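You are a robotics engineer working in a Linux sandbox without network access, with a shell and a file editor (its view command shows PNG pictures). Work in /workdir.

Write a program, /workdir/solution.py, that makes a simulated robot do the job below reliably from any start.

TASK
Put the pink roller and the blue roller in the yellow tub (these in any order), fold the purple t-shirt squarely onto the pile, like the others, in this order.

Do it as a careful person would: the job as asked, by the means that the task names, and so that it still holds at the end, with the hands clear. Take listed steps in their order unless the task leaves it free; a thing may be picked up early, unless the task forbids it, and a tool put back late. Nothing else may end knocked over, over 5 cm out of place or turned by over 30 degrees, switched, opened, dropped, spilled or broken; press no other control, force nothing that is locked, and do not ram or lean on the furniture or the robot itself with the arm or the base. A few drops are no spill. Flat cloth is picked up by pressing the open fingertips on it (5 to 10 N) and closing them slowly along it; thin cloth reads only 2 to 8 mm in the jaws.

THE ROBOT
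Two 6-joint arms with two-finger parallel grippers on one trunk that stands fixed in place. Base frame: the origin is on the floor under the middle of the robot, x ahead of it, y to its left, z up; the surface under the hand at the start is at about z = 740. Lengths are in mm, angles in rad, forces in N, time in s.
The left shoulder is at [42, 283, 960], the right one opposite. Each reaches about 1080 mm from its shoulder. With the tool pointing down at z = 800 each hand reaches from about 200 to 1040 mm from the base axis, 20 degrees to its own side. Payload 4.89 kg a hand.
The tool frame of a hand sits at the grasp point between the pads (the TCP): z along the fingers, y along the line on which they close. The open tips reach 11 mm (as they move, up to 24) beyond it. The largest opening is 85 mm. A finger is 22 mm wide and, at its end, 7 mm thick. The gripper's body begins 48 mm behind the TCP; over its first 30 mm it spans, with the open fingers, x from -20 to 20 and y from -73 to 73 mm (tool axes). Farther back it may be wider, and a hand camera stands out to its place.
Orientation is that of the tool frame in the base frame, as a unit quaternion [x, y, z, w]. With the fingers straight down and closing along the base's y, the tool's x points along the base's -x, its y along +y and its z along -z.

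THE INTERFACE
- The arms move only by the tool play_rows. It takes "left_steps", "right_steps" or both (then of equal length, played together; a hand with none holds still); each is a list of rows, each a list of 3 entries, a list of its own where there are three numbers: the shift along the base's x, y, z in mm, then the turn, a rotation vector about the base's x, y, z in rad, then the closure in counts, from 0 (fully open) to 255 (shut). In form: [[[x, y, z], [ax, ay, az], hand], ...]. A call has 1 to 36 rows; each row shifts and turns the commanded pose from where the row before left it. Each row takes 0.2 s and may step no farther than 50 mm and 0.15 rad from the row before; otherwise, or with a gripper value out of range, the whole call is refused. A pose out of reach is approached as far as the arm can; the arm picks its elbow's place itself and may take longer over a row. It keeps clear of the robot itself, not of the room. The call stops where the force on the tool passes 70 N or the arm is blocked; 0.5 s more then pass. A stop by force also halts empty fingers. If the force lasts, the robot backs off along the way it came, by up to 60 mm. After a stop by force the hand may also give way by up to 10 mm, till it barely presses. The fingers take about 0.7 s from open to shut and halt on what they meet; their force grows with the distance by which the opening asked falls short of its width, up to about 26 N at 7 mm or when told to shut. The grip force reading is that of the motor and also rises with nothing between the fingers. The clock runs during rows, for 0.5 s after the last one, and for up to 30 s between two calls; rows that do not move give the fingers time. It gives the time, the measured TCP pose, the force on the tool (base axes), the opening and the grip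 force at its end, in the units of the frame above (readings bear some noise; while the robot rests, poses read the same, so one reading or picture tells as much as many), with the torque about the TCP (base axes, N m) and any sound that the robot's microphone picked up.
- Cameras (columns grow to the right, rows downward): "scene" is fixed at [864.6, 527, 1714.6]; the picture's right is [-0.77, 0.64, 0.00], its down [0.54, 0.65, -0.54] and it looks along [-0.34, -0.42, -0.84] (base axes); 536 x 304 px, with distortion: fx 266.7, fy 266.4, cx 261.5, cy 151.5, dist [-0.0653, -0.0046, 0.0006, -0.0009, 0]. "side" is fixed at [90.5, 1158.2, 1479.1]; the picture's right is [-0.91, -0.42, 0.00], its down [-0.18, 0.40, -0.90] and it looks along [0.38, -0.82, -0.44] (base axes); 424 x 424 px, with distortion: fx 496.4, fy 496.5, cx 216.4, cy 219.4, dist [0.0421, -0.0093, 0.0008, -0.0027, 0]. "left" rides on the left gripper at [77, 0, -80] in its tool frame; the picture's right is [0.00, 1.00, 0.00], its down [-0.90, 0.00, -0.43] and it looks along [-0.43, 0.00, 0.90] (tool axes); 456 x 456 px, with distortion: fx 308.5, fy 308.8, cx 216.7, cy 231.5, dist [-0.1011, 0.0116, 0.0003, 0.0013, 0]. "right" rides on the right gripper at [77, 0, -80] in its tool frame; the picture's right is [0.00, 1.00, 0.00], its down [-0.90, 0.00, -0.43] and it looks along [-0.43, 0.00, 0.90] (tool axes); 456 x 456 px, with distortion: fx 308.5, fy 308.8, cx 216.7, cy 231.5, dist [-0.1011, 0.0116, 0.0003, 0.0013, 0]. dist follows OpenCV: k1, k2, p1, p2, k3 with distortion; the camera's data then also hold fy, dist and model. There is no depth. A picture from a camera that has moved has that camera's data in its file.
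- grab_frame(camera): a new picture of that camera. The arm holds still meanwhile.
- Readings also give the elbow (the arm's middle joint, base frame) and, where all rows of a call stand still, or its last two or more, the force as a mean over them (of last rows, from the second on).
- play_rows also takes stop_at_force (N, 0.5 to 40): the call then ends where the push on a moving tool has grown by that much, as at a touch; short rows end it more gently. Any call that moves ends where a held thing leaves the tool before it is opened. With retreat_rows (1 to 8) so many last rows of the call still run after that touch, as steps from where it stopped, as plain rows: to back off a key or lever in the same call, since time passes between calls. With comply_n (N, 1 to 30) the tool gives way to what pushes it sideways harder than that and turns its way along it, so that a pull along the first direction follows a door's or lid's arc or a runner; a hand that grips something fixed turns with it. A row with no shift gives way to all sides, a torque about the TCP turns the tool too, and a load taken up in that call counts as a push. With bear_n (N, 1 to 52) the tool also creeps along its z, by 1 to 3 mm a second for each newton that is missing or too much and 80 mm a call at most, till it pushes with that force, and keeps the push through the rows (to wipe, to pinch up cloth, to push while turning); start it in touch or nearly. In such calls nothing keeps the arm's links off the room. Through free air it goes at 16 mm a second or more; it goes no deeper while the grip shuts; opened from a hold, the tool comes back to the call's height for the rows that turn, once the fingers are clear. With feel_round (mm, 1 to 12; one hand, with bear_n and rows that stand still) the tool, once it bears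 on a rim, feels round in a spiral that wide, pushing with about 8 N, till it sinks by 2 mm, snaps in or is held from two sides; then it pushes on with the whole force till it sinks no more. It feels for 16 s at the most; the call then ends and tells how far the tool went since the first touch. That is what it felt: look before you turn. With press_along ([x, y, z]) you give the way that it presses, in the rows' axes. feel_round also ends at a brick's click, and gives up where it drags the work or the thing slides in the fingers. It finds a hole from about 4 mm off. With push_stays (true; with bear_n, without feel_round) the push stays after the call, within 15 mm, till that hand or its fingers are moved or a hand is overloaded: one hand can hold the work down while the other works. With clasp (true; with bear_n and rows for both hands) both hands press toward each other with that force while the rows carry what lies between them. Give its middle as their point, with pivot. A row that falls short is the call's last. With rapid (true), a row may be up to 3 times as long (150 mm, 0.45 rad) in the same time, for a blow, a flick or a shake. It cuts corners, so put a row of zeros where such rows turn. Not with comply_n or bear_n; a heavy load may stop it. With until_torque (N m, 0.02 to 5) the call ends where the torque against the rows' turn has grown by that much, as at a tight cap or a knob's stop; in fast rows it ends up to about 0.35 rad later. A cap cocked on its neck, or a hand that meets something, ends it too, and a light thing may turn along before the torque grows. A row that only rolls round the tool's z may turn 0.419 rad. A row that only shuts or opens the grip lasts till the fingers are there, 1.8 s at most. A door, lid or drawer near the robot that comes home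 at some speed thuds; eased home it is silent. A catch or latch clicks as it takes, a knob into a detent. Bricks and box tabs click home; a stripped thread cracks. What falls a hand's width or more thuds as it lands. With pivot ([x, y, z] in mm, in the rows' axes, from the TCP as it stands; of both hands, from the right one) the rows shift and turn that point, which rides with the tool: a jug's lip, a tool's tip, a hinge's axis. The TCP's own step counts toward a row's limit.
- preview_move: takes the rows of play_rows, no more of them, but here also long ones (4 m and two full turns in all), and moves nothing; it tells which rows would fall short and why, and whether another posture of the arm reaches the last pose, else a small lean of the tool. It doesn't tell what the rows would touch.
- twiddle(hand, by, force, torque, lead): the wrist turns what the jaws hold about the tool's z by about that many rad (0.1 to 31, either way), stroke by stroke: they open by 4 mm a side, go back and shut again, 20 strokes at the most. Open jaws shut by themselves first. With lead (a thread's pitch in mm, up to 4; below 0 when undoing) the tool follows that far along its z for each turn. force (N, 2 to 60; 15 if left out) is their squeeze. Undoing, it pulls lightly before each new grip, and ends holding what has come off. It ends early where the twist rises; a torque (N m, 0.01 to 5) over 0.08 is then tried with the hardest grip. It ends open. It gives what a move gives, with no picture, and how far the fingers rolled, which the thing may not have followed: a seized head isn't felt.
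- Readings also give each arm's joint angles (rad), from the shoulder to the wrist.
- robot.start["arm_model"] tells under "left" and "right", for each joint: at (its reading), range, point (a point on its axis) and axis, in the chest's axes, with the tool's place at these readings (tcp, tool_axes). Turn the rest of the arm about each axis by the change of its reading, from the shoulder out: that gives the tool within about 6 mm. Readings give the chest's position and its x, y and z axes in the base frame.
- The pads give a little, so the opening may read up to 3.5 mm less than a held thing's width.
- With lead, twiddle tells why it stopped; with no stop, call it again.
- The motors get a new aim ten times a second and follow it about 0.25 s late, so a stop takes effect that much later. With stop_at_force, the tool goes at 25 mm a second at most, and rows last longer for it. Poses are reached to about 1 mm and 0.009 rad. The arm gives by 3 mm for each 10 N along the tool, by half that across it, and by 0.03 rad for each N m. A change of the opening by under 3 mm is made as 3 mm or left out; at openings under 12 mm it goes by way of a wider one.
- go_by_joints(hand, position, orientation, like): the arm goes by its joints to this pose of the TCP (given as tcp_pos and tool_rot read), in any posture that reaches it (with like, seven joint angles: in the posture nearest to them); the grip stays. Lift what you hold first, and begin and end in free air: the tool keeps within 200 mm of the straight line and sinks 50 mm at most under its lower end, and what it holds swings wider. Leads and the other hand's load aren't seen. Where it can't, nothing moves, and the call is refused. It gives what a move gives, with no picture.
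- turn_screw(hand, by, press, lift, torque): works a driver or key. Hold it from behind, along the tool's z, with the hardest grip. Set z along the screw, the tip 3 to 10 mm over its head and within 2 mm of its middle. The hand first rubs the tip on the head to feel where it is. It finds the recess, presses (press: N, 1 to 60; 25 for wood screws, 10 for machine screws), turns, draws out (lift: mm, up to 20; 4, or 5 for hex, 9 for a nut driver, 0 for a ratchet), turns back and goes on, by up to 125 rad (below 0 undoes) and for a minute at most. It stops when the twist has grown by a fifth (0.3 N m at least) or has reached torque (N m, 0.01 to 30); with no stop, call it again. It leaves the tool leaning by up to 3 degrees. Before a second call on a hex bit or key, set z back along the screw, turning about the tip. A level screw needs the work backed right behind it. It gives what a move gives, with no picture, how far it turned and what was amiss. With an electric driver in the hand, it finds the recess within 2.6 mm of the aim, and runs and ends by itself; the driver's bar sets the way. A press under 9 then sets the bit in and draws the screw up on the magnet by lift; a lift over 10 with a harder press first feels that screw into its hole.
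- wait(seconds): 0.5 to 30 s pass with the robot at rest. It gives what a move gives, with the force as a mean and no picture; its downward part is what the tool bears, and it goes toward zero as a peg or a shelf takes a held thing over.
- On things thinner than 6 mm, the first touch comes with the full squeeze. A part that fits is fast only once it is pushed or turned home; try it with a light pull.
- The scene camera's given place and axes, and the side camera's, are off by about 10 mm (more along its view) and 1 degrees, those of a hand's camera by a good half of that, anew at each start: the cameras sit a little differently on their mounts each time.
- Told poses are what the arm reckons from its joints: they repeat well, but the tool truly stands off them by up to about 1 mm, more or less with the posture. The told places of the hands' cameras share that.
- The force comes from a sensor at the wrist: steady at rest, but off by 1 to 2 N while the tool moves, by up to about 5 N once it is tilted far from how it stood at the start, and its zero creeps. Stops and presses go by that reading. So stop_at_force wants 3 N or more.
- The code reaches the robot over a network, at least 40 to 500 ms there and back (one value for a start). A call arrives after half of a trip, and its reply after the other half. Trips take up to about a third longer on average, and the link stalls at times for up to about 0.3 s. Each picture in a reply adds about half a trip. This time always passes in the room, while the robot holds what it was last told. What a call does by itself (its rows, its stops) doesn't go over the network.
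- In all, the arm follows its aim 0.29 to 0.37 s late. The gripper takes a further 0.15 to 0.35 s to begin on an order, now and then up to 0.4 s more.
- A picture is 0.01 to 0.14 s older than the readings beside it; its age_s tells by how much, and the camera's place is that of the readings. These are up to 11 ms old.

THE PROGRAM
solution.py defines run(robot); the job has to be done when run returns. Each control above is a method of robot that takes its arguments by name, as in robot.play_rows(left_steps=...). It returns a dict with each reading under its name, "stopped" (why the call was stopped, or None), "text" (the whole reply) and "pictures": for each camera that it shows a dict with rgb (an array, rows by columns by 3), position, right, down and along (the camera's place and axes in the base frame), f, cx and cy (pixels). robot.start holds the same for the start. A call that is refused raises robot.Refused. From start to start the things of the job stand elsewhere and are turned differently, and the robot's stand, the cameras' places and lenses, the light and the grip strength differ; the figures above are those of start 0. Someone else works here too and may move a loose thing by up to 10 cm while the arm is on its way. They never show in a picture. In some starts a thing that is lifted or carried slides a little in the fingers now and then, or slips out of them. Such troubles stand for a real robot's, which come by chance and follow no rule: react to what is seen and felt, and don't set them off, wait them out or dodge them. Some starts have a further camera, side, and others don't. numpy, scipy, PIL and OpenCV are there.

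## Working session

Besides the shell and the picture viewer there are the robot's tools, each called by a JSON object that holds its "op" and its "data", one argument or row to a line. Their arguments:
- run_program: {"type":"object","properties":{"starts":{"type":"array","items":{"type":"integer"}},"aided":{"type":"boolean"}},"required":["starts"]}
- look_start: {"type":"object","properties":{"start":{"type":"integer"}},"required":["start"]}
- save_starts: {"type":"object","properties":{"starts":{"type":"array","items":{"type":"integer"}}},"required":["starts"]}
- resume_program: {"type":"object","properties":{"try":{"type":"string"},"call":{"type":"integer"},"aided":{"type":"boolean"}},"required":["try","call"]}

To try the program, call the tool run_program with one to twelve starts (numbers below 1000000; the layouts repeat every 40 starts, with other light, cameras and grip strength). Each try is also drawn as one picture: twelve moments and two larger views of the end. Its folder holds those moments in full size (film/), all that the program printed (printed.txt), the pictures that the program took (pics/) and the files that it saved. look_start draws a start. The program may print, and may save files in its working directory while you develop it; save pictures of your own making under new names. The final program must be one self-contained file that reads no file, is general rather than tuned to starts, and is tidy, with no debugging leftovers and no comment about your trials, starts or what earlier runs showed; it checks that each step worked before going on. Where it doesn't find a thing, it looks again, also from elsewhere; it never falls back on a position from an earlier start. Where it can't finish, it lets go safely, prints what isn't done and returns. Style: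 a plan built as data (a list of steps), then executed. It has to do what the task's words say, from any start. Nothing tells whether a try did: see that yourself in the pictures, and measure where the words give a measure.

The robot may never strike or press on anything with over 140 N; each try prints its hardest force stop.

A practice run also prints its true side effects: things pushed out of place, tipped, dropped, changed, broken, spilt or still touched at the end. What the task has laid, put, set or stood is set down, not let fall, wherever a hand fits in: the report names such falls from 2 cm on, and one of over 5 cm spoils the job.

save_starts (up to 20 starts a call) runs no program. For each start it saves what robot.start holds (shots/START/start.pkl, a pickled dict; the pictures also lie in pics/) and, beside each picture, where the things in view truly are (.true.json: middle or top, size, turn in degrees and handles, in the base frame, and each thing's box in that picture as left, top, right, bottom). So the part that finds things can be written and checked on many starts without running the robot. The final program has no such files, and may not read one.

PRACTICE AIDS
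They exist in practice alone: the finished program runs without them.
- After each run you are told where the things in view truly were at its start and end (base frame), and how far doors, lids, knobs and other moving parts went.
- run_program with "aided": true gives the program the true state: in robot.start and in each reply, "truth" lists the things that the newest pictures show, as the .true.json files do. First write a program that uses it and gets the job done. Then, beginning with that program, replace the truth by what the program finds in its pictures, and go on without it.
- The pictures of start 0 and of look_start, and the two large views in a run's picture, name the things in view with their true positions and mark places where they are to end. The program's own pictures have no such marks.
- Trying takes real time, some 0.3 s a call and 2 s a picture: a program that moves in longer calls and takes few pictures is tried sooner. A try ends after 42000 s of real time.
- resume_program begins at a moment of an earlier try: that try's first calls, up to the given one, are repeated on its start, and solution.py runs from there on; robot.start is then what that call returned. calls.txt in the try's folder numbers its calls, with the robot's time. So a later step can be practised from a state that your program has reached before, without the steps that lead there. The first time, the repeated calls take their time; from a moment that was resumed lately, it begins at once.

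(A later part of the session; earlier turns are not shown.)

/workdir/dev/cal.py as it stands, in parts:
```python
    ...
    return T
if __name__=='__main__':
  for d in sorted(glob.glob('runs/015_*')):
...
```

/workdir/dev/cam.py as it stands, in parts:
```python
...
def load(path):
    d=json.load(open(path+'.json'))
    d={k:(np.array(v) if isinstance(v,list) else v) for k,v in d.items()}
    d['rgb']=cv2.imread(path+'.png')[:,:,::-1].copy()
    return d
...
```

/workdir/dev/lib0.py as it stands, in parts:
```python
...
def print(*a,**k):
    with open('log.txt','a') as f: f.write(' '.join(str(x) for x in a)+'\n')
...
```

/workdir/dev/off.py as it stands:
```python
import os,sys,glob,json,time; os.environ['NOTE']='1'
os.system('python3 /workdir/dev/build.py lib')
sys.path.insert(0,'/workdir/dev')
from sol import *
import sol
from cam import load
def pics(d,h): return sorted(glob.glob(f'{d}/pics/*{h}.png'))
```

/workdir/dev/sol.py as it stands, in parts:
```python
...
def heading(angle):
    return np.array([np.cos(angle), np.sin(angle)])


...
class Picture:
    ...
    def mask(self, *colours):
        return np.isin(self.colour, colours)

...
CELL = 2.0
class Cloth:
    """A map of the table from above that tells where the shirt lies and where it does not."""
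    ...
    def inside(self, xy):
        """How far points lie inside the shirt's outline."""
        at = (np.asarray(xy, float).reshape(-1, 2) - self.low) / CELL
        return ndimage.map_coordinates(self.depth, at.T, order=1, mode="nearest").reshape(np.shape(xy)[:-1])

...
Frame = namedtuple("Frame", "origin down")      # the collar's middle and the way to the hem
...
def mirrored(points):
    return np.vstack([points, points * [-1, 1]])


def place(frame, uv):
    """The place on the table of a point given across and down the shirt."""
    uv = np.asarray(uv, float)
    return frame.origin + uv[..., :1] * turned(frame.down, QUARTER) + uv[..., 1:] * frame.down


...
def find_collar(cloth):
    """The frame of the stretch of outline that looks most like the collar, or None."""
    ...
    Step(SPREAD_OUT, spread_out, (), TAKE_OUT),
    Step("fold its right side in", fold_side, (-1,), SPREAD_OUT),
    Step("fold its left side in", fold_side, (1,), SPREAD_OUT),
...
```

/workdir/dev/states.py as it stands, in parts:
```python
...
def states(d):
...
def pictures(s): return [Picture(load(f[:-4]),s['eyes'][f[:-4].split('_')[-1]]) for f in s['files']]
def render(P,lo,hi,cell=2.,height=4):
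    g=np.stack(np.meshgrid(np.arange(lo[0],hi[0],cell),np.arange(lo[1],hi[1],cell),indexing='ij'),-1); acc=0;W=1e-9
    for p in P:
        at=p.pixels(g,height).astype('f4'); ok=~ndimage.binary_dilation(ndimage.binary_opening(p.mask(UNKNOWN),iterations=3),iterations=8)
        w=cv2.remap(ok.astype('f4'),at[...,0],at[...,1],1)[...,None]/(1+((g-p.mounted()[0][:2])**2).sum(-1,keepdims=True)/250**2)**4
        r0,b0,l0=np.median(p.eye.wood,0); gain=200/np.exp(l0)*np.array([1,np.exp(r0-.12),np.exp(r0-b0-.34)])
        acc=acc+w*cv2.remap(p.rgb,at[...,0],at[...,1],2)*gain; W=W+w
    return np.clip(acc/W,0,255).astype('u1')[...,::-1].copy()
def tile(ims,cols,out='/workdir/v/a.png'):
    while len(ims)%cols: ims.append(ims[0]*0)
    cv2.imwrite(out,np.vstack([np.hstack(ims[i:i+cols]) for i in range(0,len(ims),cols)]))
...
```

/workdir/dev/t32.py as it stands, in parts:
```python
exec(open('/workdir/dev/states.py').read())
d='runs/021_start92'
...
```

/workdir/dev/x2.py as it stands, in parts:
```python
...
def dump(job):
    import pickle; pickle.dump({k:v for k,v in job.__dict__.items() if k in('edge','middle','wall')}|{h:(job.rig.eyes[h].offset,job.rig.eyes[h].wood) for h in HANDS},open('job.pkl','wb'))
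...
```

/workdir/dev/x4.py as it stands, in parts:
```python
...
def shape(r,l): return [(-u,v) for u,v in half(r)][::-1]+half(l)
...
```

```bash
cd /workdir && awk '/STEP take the t/{on=1} on' runs/021_start92/log.txt | grep -v "JOB" | head -42 | cut -c1-200; ls runs/021_start92/pics | sed -n 50,76p | grep png | tr '\n' ' '; python3 - <<'E'
import cv2,glob,numpy as np
f=sorted(x for x in glob.glob('/workdir/runs/021_start92/pics/*.png') if '000_' not in x)
k=[i for i,x in enumerate(f) if 'left' in x]
print(len(f))
ims=[cv2.resize(cv2.imread(x),(380,380)) for x in f[23:31]]
print(f[23:31])
cv2.imwrite('/workdir/v/a.png',np.vstack([np.hstack(ims[:4]),np.hstack(ims[4:])]))
E
```

```text
STEP take the t-shirt out
#53 t=75.1 rows=8 real=68 l:[814 369 1049] F[-0.2 -0.1 -0.1] o=85.2 r:[502 -428 1095] F[0 0 -0.4] o=85.2  
#54 picture left
   TRUTH purple ((826 280 746) (670 310 746) (720 323 759) (842 373 745)) neck (695 414 745) open 0.22
basket ([754 351] -0.351 [139 128]) heap [748 377]
middle -20 -8.21 -32
#55 t=78.5 rows=8 real=97 l:[748 377 786] F[-0.3 0 0.9] o=85.2 r:[502 -448 1094] F[-0.2 0 -0.9] o=85.2  
#56 t=82.2 rows=1 real=197 l:[748 377 786] F[-0.4 -0.3 2.4] o=12.4  
#57 t=89.5 rows=33 real=380 l:[527 126 833] F[-0.1 -0.7 0.3] o=12.1 r:[502 -448 1095] F[0.2 0.1 0.3] o=85.2  
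#58 t=91.3 rows=1 real=408 l:[527 126 833] F[0.1 -0.7 0.1] o=59.5  
#59 t=94.0 rows=10 real=416 l:[600 -219 1069] F[-0.3 0 0.1] o=85.2 r:[502 -448 1094] F[0.1 0.1 0.1] o=85.2  
#60 picture left
   TRUTH purple ((601 -72 742) (545 16 741) (485 91 745) (659 -67 748)) neck (513 67 741) open 0.23
corner left [652 -78] [-0.372 0.928]
#61 t=96.6 rows=8 real=423 l:[645 -59 786] F[0 0.1 0] o=40.3 r:[502 -448 1095] F[-0.2 0.2 -0.2] o=85.2  
#62 t=98.2 rows=1 real=446 l:[645 -60 768] F[-1.3 0.9 6.3] o=40.9 {stop_at_force:12} 
#63 t=100.5 rows=2 real=492 l:[646 -60 770] F[-1.2 -0.9 7.5] o=3.1  
#64 t=107.8 rows=33 real=590 l:[495 231 924] F[0 -0.1 0.1] o=2.5 r:[502 -448 1095] F[-0.5 0.4 -0.7] o=85.2  
#65 t=111.1 rows=8 real=627 r:[692 -218 1050] F[0 0 -0.8] o=85.2  
#66 picture right
   TRUTH purple ((536 -64 769) (585 -166 742) (631 -175 744) (500 222 898)) neck (558 42 746) open 0.31
corner right [646 -182] [-0.203 0.979]
#67 t=114.4 rows=7 real=664 r:[643 -161 787] F[-0.4 0.3 0.1] o=40.3  
#68 t=116.0 rows=1 real=683 r:[643 -161 766] F[-0.2 -0.2 1.3] o=40.3 {stop_at_force:12} 
#69 t=116.9 rows=1 real=695 r:[643 -160 765] F[-0.7 -0.5 4.7] o=40.3  
#70 t=119.1 rows=2 real=733 r:[643 -161 767] F[-0.2 1.1 6.3] o=4.3  
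#71 t=122.4 rows=12 real=786 l:[680 197 1243] F[-0.1 -0.4 -0.3] o=2.5 r:[680 -236 1244] F[-0.2 0.3 -0.8] o=4.0  
#72 t=125.1 rows=2 real=824 l:[680 238 1243] F[-0.6 -2.1 -0.3] o=2.5 r:[680 -277 1244] F[0 1.7 -0.6] o=4.0 {stop_at_force:3} stopped in row 2 (right hand): the force on the tool changed by as muc
width 510 True
#73 t=130.5 rows=23 real=902 l:[394 235 775] F[0.1 -1.7 0.2] o=2.5 r:[394 -274 775] F[0.1 1.2 0.3] o=4.0  
#74 t=132.5 rows=3 real=923 l:[374 235 834] F[-0.3 -0.5 0.1] o=40.3 r:[374 -275 834] F[-0.6 0.5 -0.3] o=40.0  
STEP spread the t-shirt out
#75 t=134.8 rows=8 real=927 l:[536 120 1108] F[-0.4 -0.3 -0.2] o=84.9 r:[536 -160 1108] F[-0.4 0.5 -0.1] o=85.2  
#76 picture left
   TRUTH purple ((713 148 742) (701 -188 752) (380 -285 742) (367 209 760)) neck (404 -58 743) open 0.77
#77 picture right
   TRUTH purple ((713 148 742) (701 -188 752) (380 -285 742) (367 209 760)) neck (404 -58 743) open 0.77
#78 t=137.3 rows=6 real=930 l:[767 120 1113] F[-0.3 -0.1 0.2] o=84.9 r:[782 -160 1110] F[-0.2 -0.1 0.3] o=85.2  
#79 picture left
   TRUTH purple ((713 148 742) (701 -188 752) (380 -285 742) (367 209 760)) neck (404 -58 743) open 0.77
#80 picture right
   TRUTH purple ((713 148 742) (701 -188 752) (380 -285 742) (367 209 760)) neck (404 -58 743) open 0.77
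050_right.png 057_right.png 063_right.png 066_left.png 074_left.png 082_right.png 095_left.png 096_right.png 098_left.png 099_right.png 109_right.png 121_left.png 122_right.png 124_left.png 103
['/workdir/runs/021_start92/pics/066_left.png', '/workdir/runs/021_start92/pics/074_left.png', '/workdir/runs/021_start92/pics/082_right.png', '/workdir/runs/021_start92/pics/095_left.png', '/workdir/runs/021_start92/pics/096_right.png', '/workdir/runs/021_start92/pics/098_left.png', '/workdir/runs/021_start92/pics/099_right.png', '/workdir/runs/021_start92/pics/109_right.png']
```

View /workdir/v/a.png

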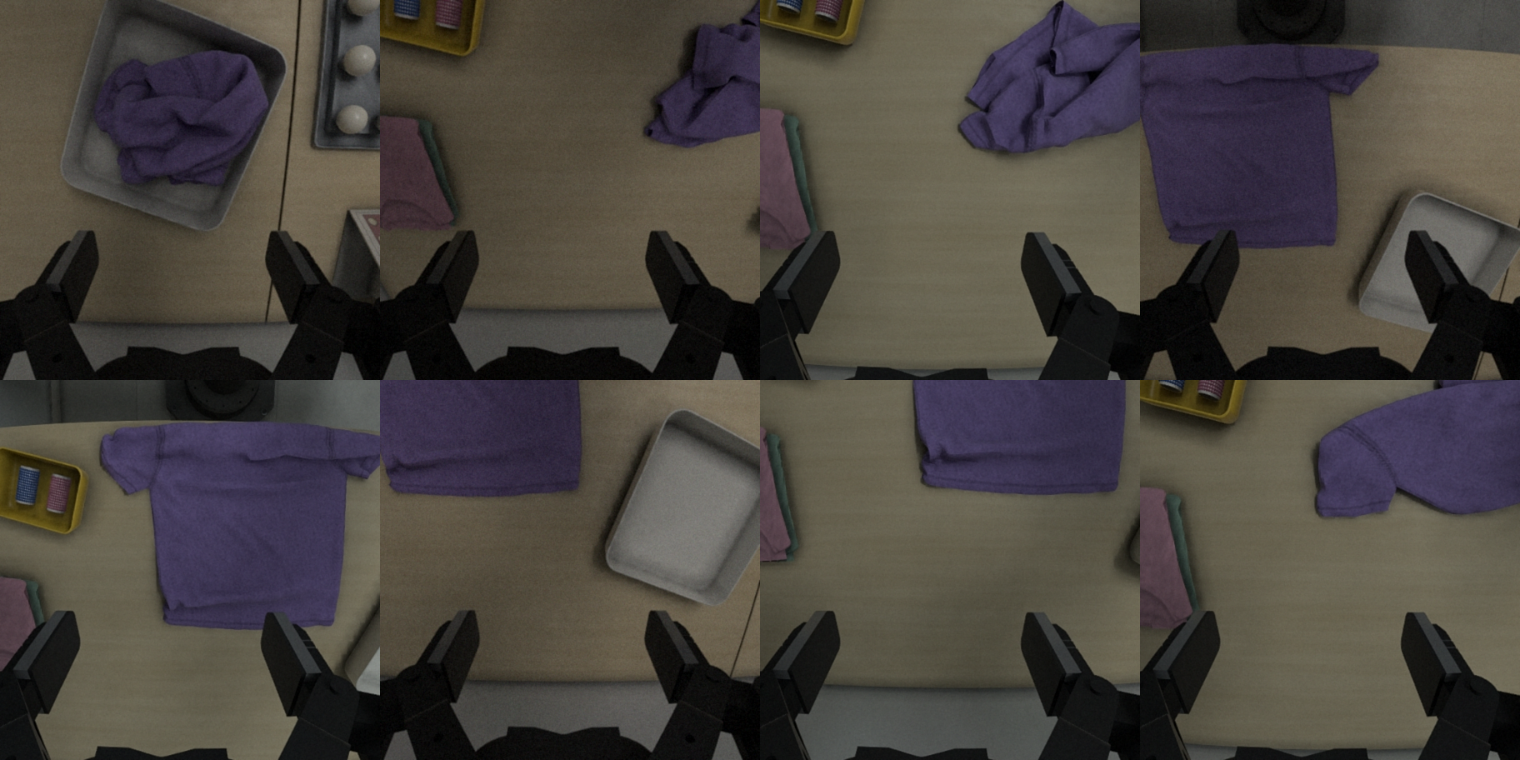

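```bash
cd /workdir && ls runs/021_start92; grep -h -i -A12 '"yellow' runs/021_start92/pics/000_scene*.json 2>/dev/null | head -30; ls runs/021_start92/pics | grep -v "left\|right"; python3 - <<'E'
import cv2,glob,numpy as np
f=sorted(glob.glob('/workdir/runs/021_start92/film/*.png'))
ims=[cv2.imread(x) for x in (f[0],f[1],f[-2],f[-1])]
print(f,ims[0].shape)
cv2.imwrite('/workdir/v/a.png',np.vstack([np.hstack(ims[:2]),np.hstack(ims[2:])]))
E
```

```text
calls.txt
film
film.png
job.pkl
log.txt
pics
printed.txt
solution.py
000_scene.json
000_scene.png
000_side.json
000_side.png
['/workdir/runs/021_start92/film/00_0s.png', '/workdir/runs/021_start92/film/01_26s.png', '/workdir/runs/021_start92/film/02_50s.png', '/workdir/runs/021_start92/film/03_75s.png', '/workdir/runs/021_start92/film/04_108s.png', '/workdir/runs/021_start92/film/05_137s.png', '/workdir/runs/021_start92/film/06_171s.png', '/workdir/runs/021_start92/film/07_214s.png', '/workdir/runs/021_start92/film/08_271s.png', '/workdir/runs/021_start92/film/09_336s.png', '/workdir/runs/021_start92/film/10_418s.png', '/workdir/runs/021_start92/film/11_510s.png'] (400, 640, 3)
```

View /workdir/v/a.png

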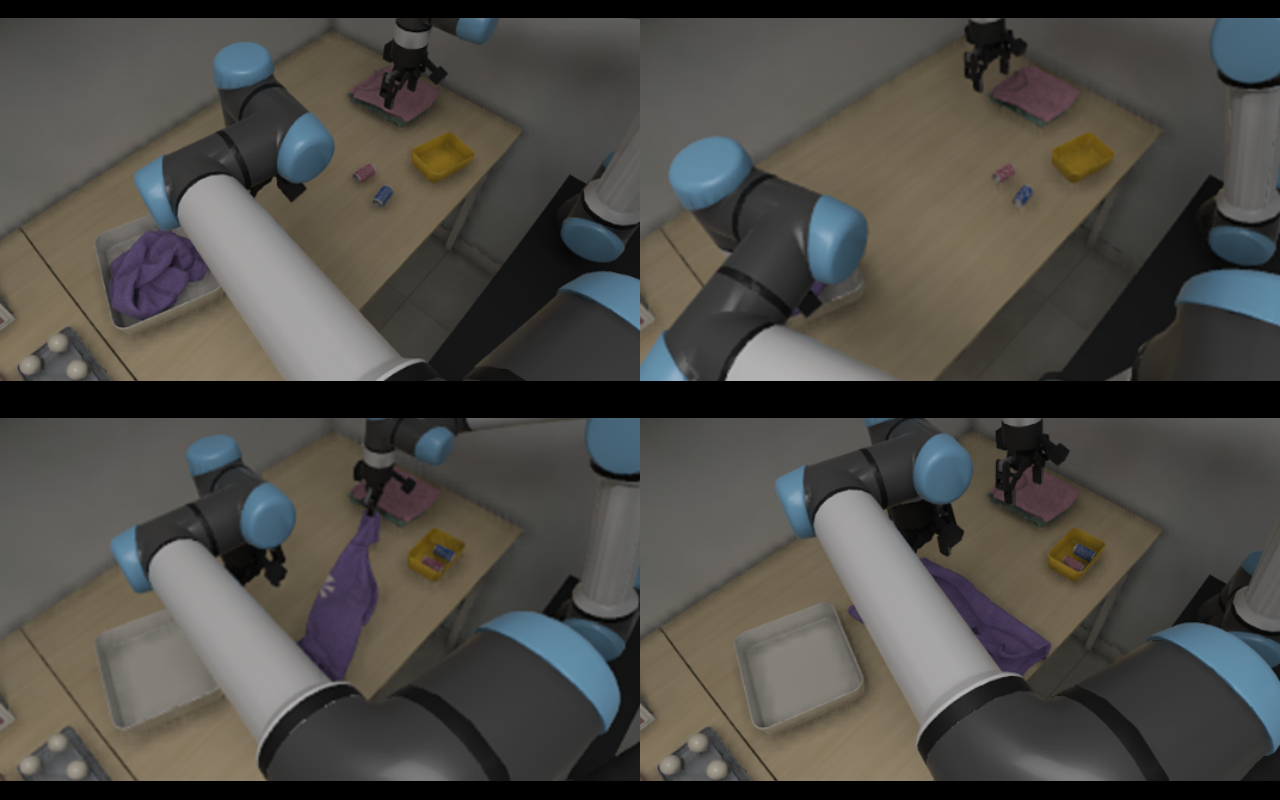

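```bash
cd /workdir && python3 - <<'E'
import cv2,glob,numpy as np
f=sorted(glob.glob('/workdir/runs/021_start92/film/*.png'))
ims=[]
for x in f:
    im=cv2.resize(cv2.imread(x)[60:240,340:540],None,fx=1.25,fy=1.25); cv2.putText(im,x.split('/')[-1],(3,14),0,.5,(0,255,255)); ims.append(im)
cv2.imwrite('/workdir/v/a.png',np.vstack([np.hstack(ims[:6]),np.hstack(ims[6:])]))
E
grep -v "JOB\|TRUTH" runs/021_start92/log.txt | sed -n 26,70p | cut -c1-170
```

```text
STEP put the pink roller in the tub
#21 t=23.9 rows=8 real=23 l:[502 430 1094] F[-0.3 -0.1 0.2] o=85.2 r:[527 -387 1048] F[0.5 0.2 0.3] o=85.2  
#22 picture right
tub ([462 -394] 1.3 [74 55])
#23 t=26.2 rows=6 real=25 l:[502 430 1094] F[-0.3 -0.6 -0.3] o=85.2 r:[653 -201 1048] F[0 -0.2 0.2] o=85.2  
#24 picture right
#25 t=29.3 rows=11 real=27 r:[590 -206 839] F[0.8 0.1 0.2] o=52.4  
#26 picture right
roller ([591 -204] 1.42 [31 16])
#27 t=30.4 rows=1 real=29 r:[591 -202 806] F[0.1 0.2 1.1] o=52.4  
#28 t=32.7 rows=1 real=30 r:[591 -202 768] F[-0.8 0.2 0.4] o=52.4 {stop_at_force:8} 
#29 t=34.7 rows=1 real=32 r:[591 -202 768] F[-0.9 0.4 0.6] o=32.9  
#30 t=38.5 rows=15 real=36 r:[487 -400 850] F[0.4 0.1 0.3] o=32.9  
#31 picture right
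tub again ([462 -393] 1.29 [74 55]) 0.629
#32 t=39.9 rows=2 real=38 r:[469 -367 823] F[0.4 -0.5 0.2] o=32.9  
#33 t=42.6 rows=2 real=40 r:[470 -368 774] F[0.3 -0.1 0.3] o=32.9 {stop_at_force:6} 
#34 t=44.4 rows=3 real=41 r:[470 -368 864] F[-0.6 -0.2 -0.4] o=43.7  
#35 t=46.8 rows=5 real=43 l:[502 430 1094] F[0 0 0.3] o=85.2 r:[525 -393 1049] F[-0.2 0 -0.1] o=85.2  
#36 picture right
tub ([462 -394] 1.3 [74 55])
STEP put the blue roller in the tub
#37 t=48.1 rows=2 real=44 l:[502 430 1094] F[0.1 0.2 -0.2] o=85.2 r:[525 -393 1049] F[-0.1 0.1 0.1] o=85.2  
#38 picture right
tub ([462 -394] 1.3 [74 55])
#39 t=50.5 rows=6 real=46 l:[502 430 1094] F[-0.4 -0.5 -0.3] o=85.2 r:[565 -172 1049] F[0 -0.7 0.3] o=85.2  
#40 picture right
#41 t=54.0 rows=13 real=49 r:[504 -177 840] F[-0.1 -0.2 0.4] o=52.4  
#42 picture right
roller ([504 -175] -1.42 [31 16])
#43 t=55.1 rows=1 real=50 r:[504 -175 807] F[0 -0.3 0.3] o=52.4  
#44 t=57.4 rows=1 real=51 r:[505 -174 769] F[-0.5 0 0.1] o=52.4 {stop_at_force:8} 
#45 t=59.0 rows=1 real=53 r:[505 -175 769] F[-0.4 0 0.2] o=32.9  
#46 t=63.2 rows=17 real=58 r:[486 -399 850] F[-0.2 0.2 -0.5] o=32.9  
#47 picture right
tub again ([462 -393] 1.29 [74 55]) 0.797
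#48 t=64.5 rows=2 real=60 r:[455 -418 823] F[-0.2 0 0.2] o=32.9  
#49 t=67.2 rows=2 real=62 r:[455 -418 774] F[-0.3 0 0.5] o=32.9 {stop_at_force:6} 
#50 t=69.0 rows=3 real=64 r:[455 -418 864] F[-0.3 0.4 -0.3] o=43.7  
#51 t=71.6 rows=6 real=66 l:[502 430 1094] F[-0.1 -0.4 0.3] o=85.2 r:[524 -392 1049] F[-0.2 -0.1 -0.1] o=85.2  
#52 picture right
tub ([462 -394] 1.3 [74 55])
STEP take the t-shirt out
#53 t=75.1 rows=8 real=68 l:[814 369 1049] F[-0.2 -0.1 -0.1] o=85.2 r:[502 -428 1095] F[0 0 -0.4] o=85.2  
#54 picture left
```

View /workdir/v/a.png

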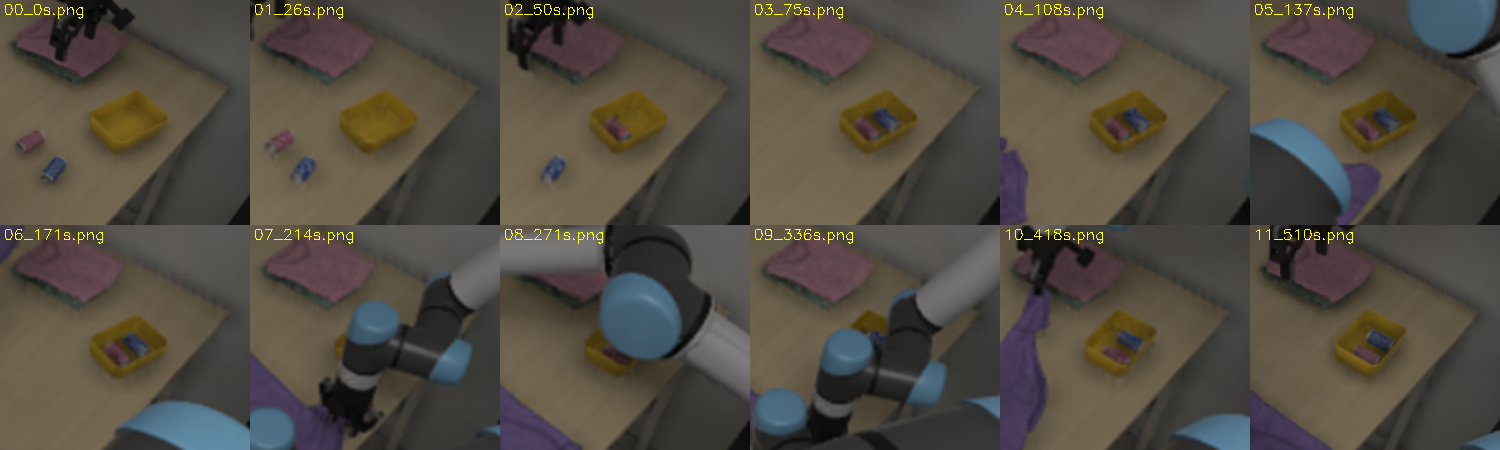

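```bash
cd /workdir && cat > dev/cache.py <<'E'
# cache.py runs...: maps and renders of all looks, kept in cache/<run>.pkl
exec(open('/workdir/dev/states.py').read())
from multiprocessing import Pool
os.makedirs('/workdir/cache',exist_ok=True)
def one(d):
    out=[];last=None
    for s in states(d):
        if s['kind']!='look': continue
        if last is not None and s['truth'] is not None and np.abs(last['truth']-s['truth']).max()<3: continue
        last=s
        P=pictures(s); lo=np.array((s['edge']-60,s['middle']-640)); c=Cloth(P,lo,(s['edge']+700,s['middle']+560))
        im=render(P,lo,lo+[760,1200],2.)
        out.append(dict({k:v for k,v in s.items() if k!='eyes'},low=lo,mask=np.packbits(c.mask),motif=np.packbits(c.motif),shape=c.mask.shape,im=cv2.imencode('.jpg',im)[1]))
    pickle.dump(out,open('/workdir/cache/'+os.path.basename(d)+'.pkl','wb'))
Pool(2).map(one,sys.argv[1:])
E
cat > dev/cached.py <<'E'
exec(open('/workdir/dev/states.py').read())
def cached(pat='*'):
    S=[]
    for f in sorted(glob.glob(f'/workdir/cache/{pat}.pkl')): S+=pickle.load(open(f,'rb'))
    return S
def cloth_of(s):
    c=Cloth.__new__(Cloth); n=s['shape'][0]*s['shape'][1]; c.low=s['low']
    c.mask=np.unpackbits(s['mask'])[:n].reshape(s['shape'])>0; c.motif=np.unpackbits(s['motif'])[:n].reshape(s['shape'])>0
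    c.grid=np.stack(np.meshgrid(*[s['low'][i]+CELL*np.arange(s['shape'][i]) for i in (0,1)],indexing='ij'),-1)
    c.points=c.grid[c.mask]; c.area=len(c.points)*CELL**2
    c.depth=CELL*(ndimage.distance_transform_edt(c.mask)-ndimage.distance_transform_edt(~c.mask)); return c
def name(s): return f"{s['dir'].split('start')[-1]}#{s['n']}"
def draw(s,lines=(),dots=(),text='',cell=3.5,truth=True):
    im=cv2.imdecode(s['im'],1)[10:330,140:500]; lo=s['low']+[20,280]; im=cv2.resize(im,None,fx=2/cell,fy=2/cell,interpolation=cv2.INTER_AREA)
    px=lambda p: tuple(int(round(v)) for v in ((np.asarray(p)[:2]-lo)/cell)[::-1])
    for L in lines:
        for a,b in zip(L[:-1],L[1:]): cv2.line(im,px(a),px(b),(0,255,255),1)
    if truth and s['truth'] is not None:
        for i,p in enumerate([*s['truth'],s['neck']]): cv2.circle(im,px(p),2,[(0,0,255),(0,140,255),(0,255,0),(255,255,0),(255,255,255)][i],-1)
    for p in dots: cv2.circle(im,px(p),5,(0,0,0),1)
    cv2.rectangle(im,(0,im.shape[0]-13),(im.shape[1],im.shape[0]),(0,0,0),-1)
    cv2.putText(im,name(s)+' '+text,(2,im.shape[0]-3),0,.36,(0,255,255),1); return im
E
time python3 dev/cache.py runs/021_*; ls runs | cut -c1-3 | uniq -c | tr '\n' ' '; grep -c "picture" runs/01[2-5]_*/log.txt | head -50 | tr '\n' ' '
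```

```text
      1 003       1 004       1 005       4 006       4 007       1 008       1 009       1 010       1 011       1 012       1 013       1 014      12 015      12 016      12 017       9 018       9 019       6 020      12 021 runs/012_start3/log.txt:4 runs/013_start3/log.txt:6 runs/014_start3/log.txt:10 runs/015_start1/log.txt:10 runs/015_start12/log.txt:10 runs/015_start17/log.txt:10 runs/015_start19/log.txt:10 runs/015_start21/log.txt:10 runs/015_start27/log.txt:10 runs/015_start31/log.txt:10 runs/015_start34/log.txt:10 runs/015_start37/log.txt:10 runs/015_start39/log.txt:10 runs/015_start4/log.txt:10 runs/015_start7/log.txt:10 
real	0m21.859s
user	0m36.068s
sys	0m2.578s
```

```bash
cd /workdir && cat > dev/t33.py <<'E'
exec(open('/workdir/dev/cached.py').read())
def patch(across, down, step):
    return np.stack(np.meshgrid(np.arange(-across+step/2, across, step), np.arange(down[0]+step/2, down[1], step)), -1).reshape(-1, 2)
STEP=10
G=patch(300,(-60,475+5),STEP)
top=np.interp(abs(G[:,0]),[0,38,57,72,170],[15,8,0,15,46])
BODY=(abs(G[:,0])<170)&(G[:,1]>top)&(G[:,1]<475)
SLEEVES=~BODY&(abs(G[:,0])>120)&(G[:,1]<240)&((G[:,1]>top)|(abs(G[:,0])>120))
def fit_shirt(cloth):
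    def misfit(x):
        frame=Frame(x[:2]-240*heading(x[2]/200),heading(x[2]/200))
        cover=np.clip(0.5+cloth.inside(place(frame,G))/STEP,0,1)
        bare=(1-cover[BODY]).sum(); stray=cloth.area/STEP**2-cover[BODY|SLEEVES].sum()
        return frame,bare/BODY.sum(),stray/BODY.sum()
    f=lambda x:sum(misfit(x)[1:])
    c=cloth.points.mean(0)
    G0=sorted(([*c,200*a] for a in np.arange(-np.pi,np.pi,np.pi/12)),key=lambda x:f(np.array(x)))[:4]
    best=min((optimize.minimize(f,g,method='Nelder-Mead',options=dict(initial_simplex=g+np.vstack([np.zeros(3),25*np.eye(3)]),xatol=.5,fatol=1e-3)) for g in np.array(G0)),key=lambda r:r.fun)
    return misfit(best.x)
if __name__=='__main__':
    R=[]
    for s in cached(sys.argv[1]):
        if not s['step'].startswith(('spread','fold its r')): continue
        c=cloth_of(s)
        if c.area<115000: continue
        t=time.time(); fr,b,st=fit_shirt(c); 
        O=mirrored(np.array([(0,15),(38,8),(57,0),(72,15),(170,46),(170,475),(0,475.)])); O=np.vstack([O[:7],O[7:][::-1]])
        R.append((b+st,draw(s,[place(fr,O)],text=f'{100*b:.1f} {100*st:.1f} A{c.area/1000:.0f}')))
    print(len(R),time.time()-t); R.sort(key=lambda r:r[0]); tile([r[1] for r in R],8)
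E
python3 dev/t33.py '021*'
```

```text
52 0.04964184761047363
```

View /workdir/v/a.png

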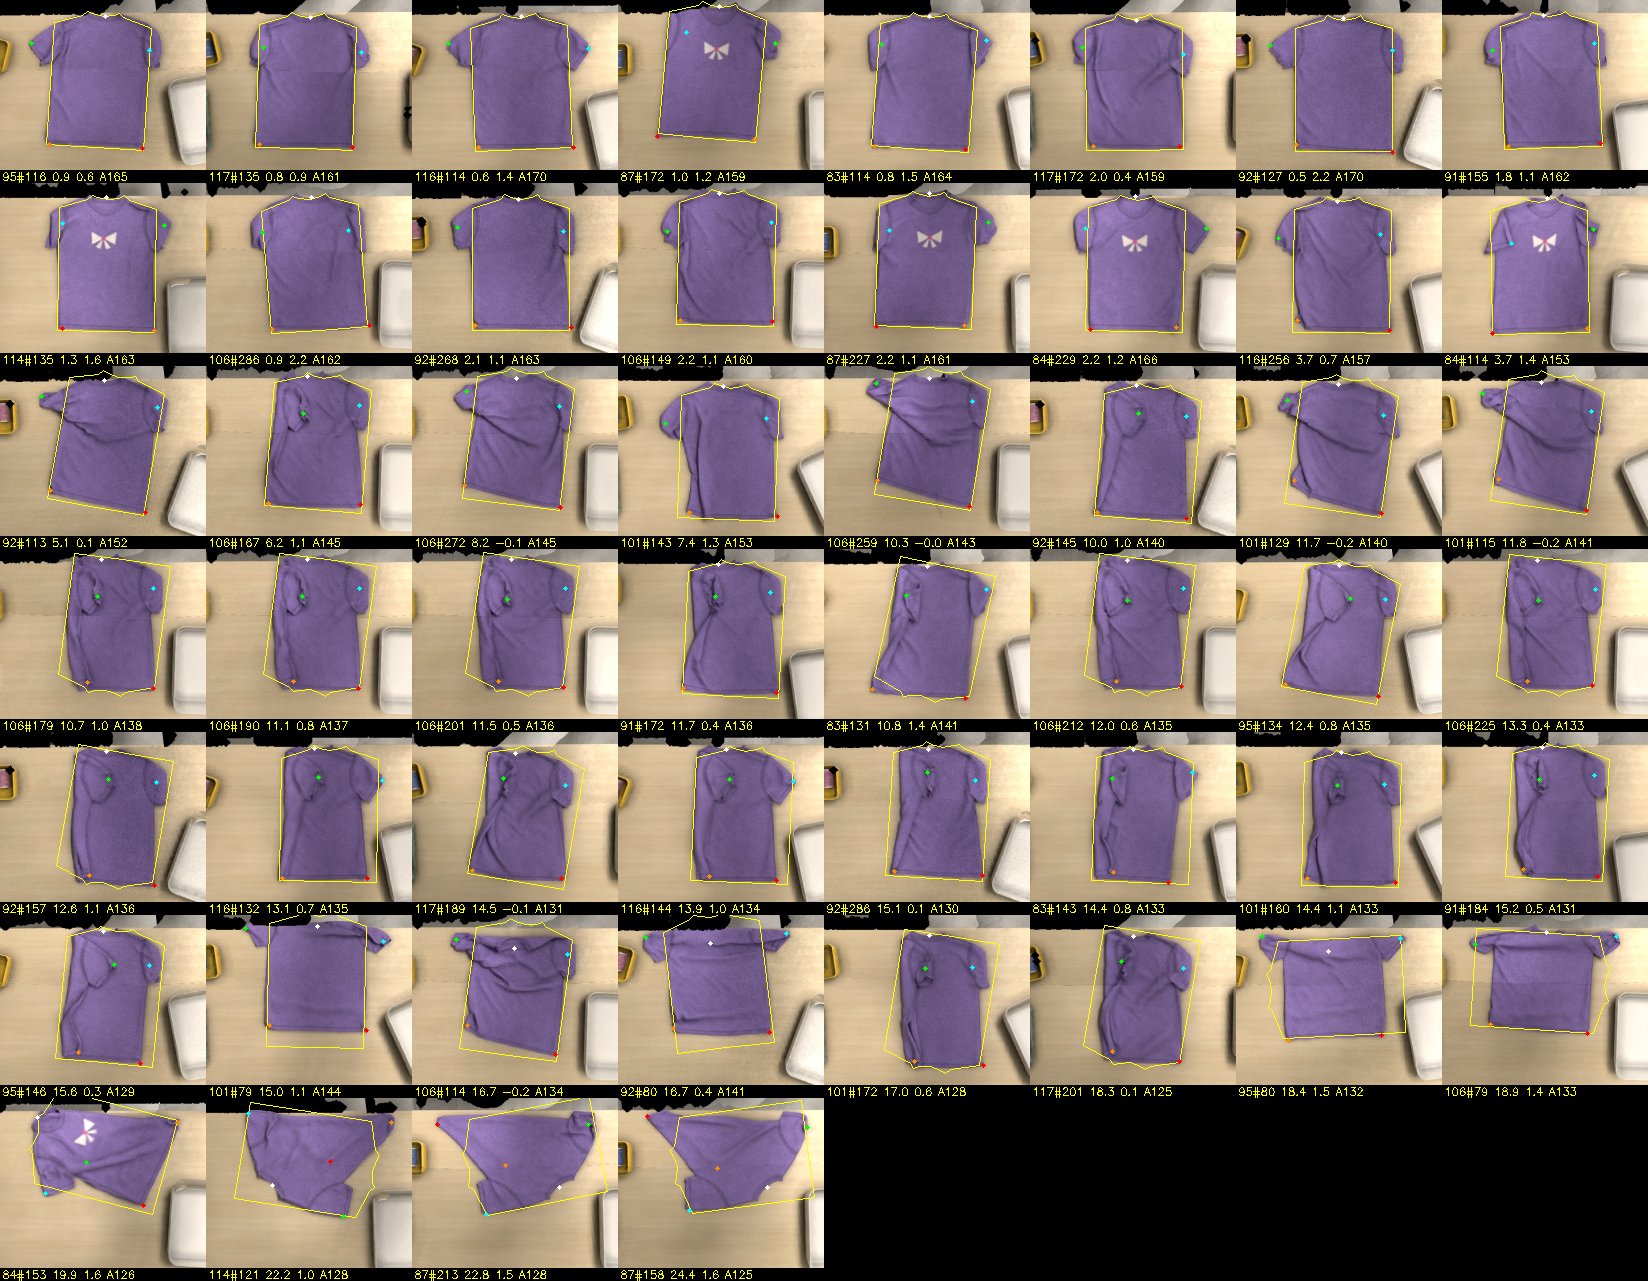

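```bash
cd /workdir && cat > dev/t34.py <<'E'
exec(open('/workdir/dev/cached.py').read())
def free_edge(cloth,edge):
    rim = max(cv2.findContours(cloth.mask.astype(np.uint8), cv2.RETR_EXTERNAL, cv2.CHAIN_APPROX_NONE)[0], key=len)
    rim = cloth.grid[rim[:, 0, 1], rim[:, 0, 0]][::2]
    # pointedness: share of a disc that is cloth
    disc=cv2.getStructuringElement(cv2.MORPH_ELLIPSE,(45,45)).astype('f4'); share=cv2.filter2D(cloth.mask.astype('f4'),-1,disc/disc.sum(),borderType=cv2.BORDER_CONSTANT)
    ij=((rim-cloth.low)/CELL).round().astype(int); b=share[ij[:,0],ij[:,1]]
    tips=np.flatnonzero((b==ndimage.minimum_filter1d(b,15,mode='wrap'))&(b<0.40))
    best=[]
    for i,j in itertools.combinations(tips,2):
        A,B=rim[i],rim[j]; L=np.linalg.norm(A-B)
        if not 200<L<400 or max(A[0],B[0])<edge+150: continue
        bent=np.abs(cloth.inside(np.linspace(A,B,20))).mean()
        best.append((bent/4+10*(b[i]+b[j])+abs(L-330)/60,A,B,bent,L))
    return min(best,key=lambda r:r[0]) if best else None, rim[tips]
R=[]
import io,contextlib
for s in cached(sys.argv[1]):
    if not s['step'].startswith('spread'): continue
    c=cloth_of(s)
    with contextlib.redirect_stdout(io.StringIO()): col=find_collar(c)
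    if col is not None or c.area>150000: continue
    r,tips=free_edge(c,s['edge'])
    R.append((99 if r is None else r[0],draw(s,[] if r is None else [r[1:3]],tips,text='' if r is None else f'{r[0]:.1f} b{r[3]:.0f} L{r[4]:.0f} A{c.area/1000:.0f}',cell=3)))
print(len(R)); R.sort(key=lambda r:r[0]); tile([r[1] for r in R],7)
E
python3 dev/t34.py '021*'
```

```text
30
```

View /workdir/v/a.png

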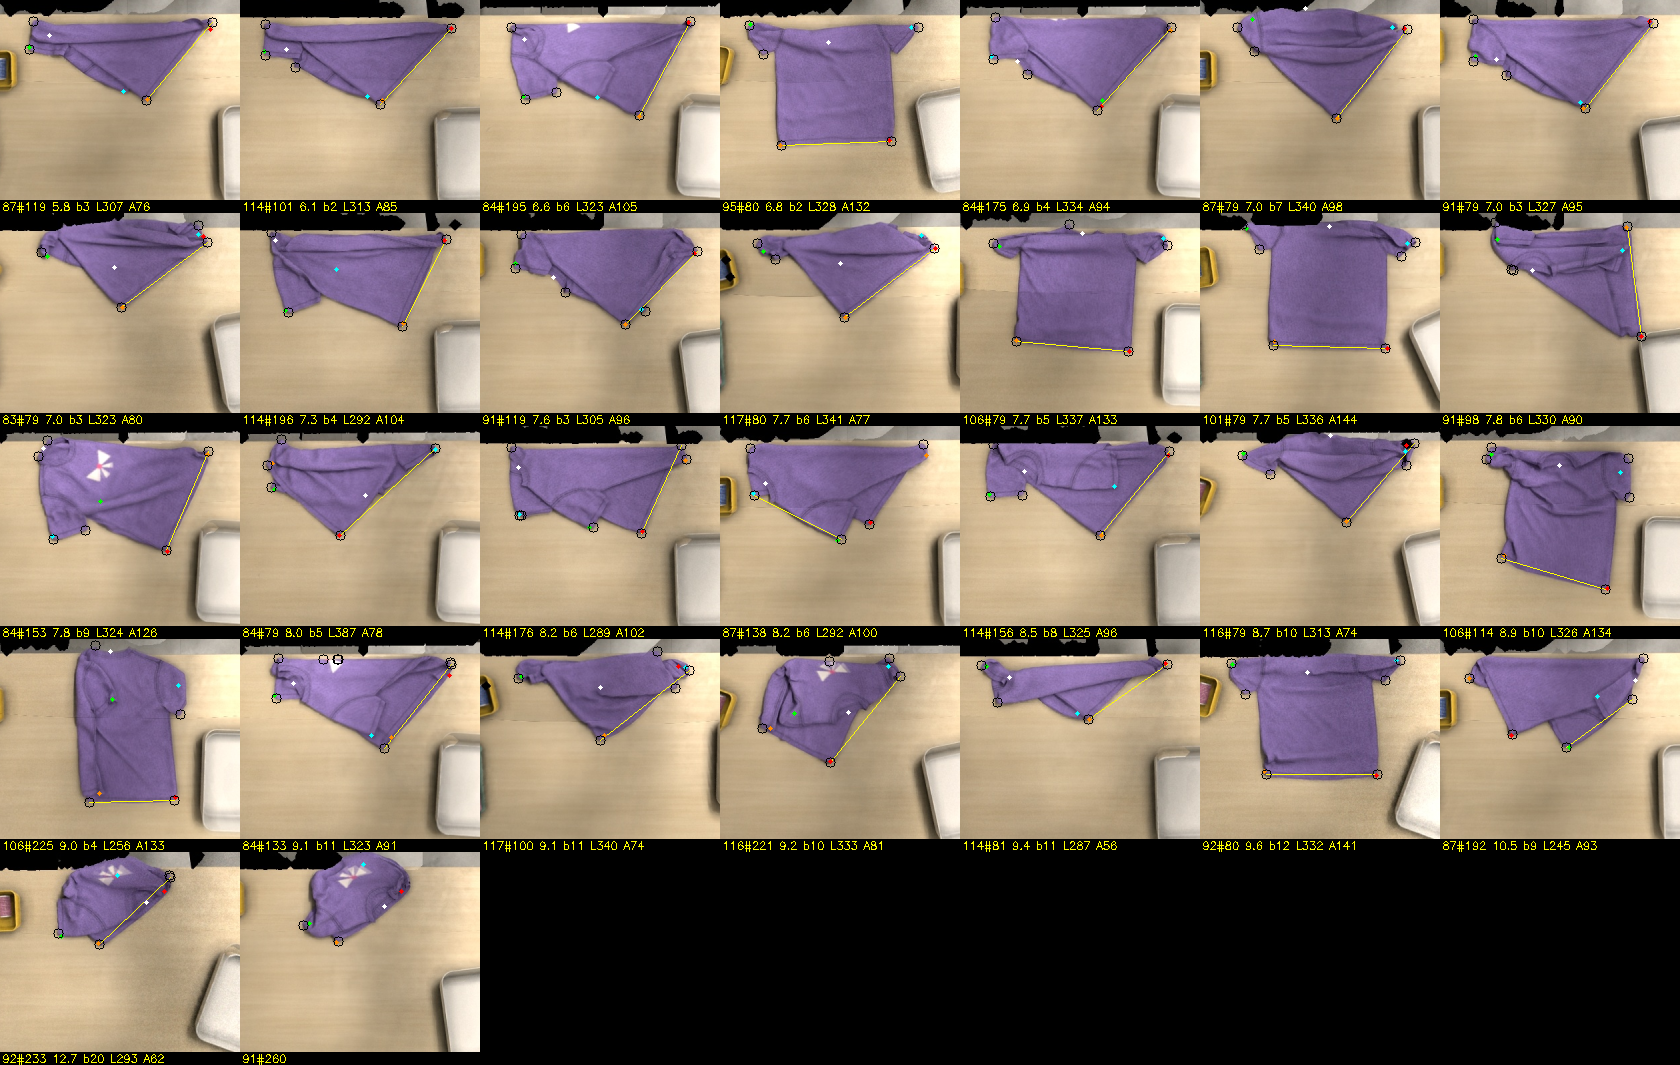

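```bash
cd /workdir && sed -e 's/(45,45)/(61,61)/; s/200<L<400/220<L<440/; s/bent\/4+10\*(b\[i\]+b\[j\])+abs(L-330)\/60/bent\/12+20*(b[i]+b[j])+abs(L-330)\/200/; s/b<0.40/b<0.42/' dev/t34.py > dev/t35.py && python3 dev/t35.py '021*'
```

```text
30
```

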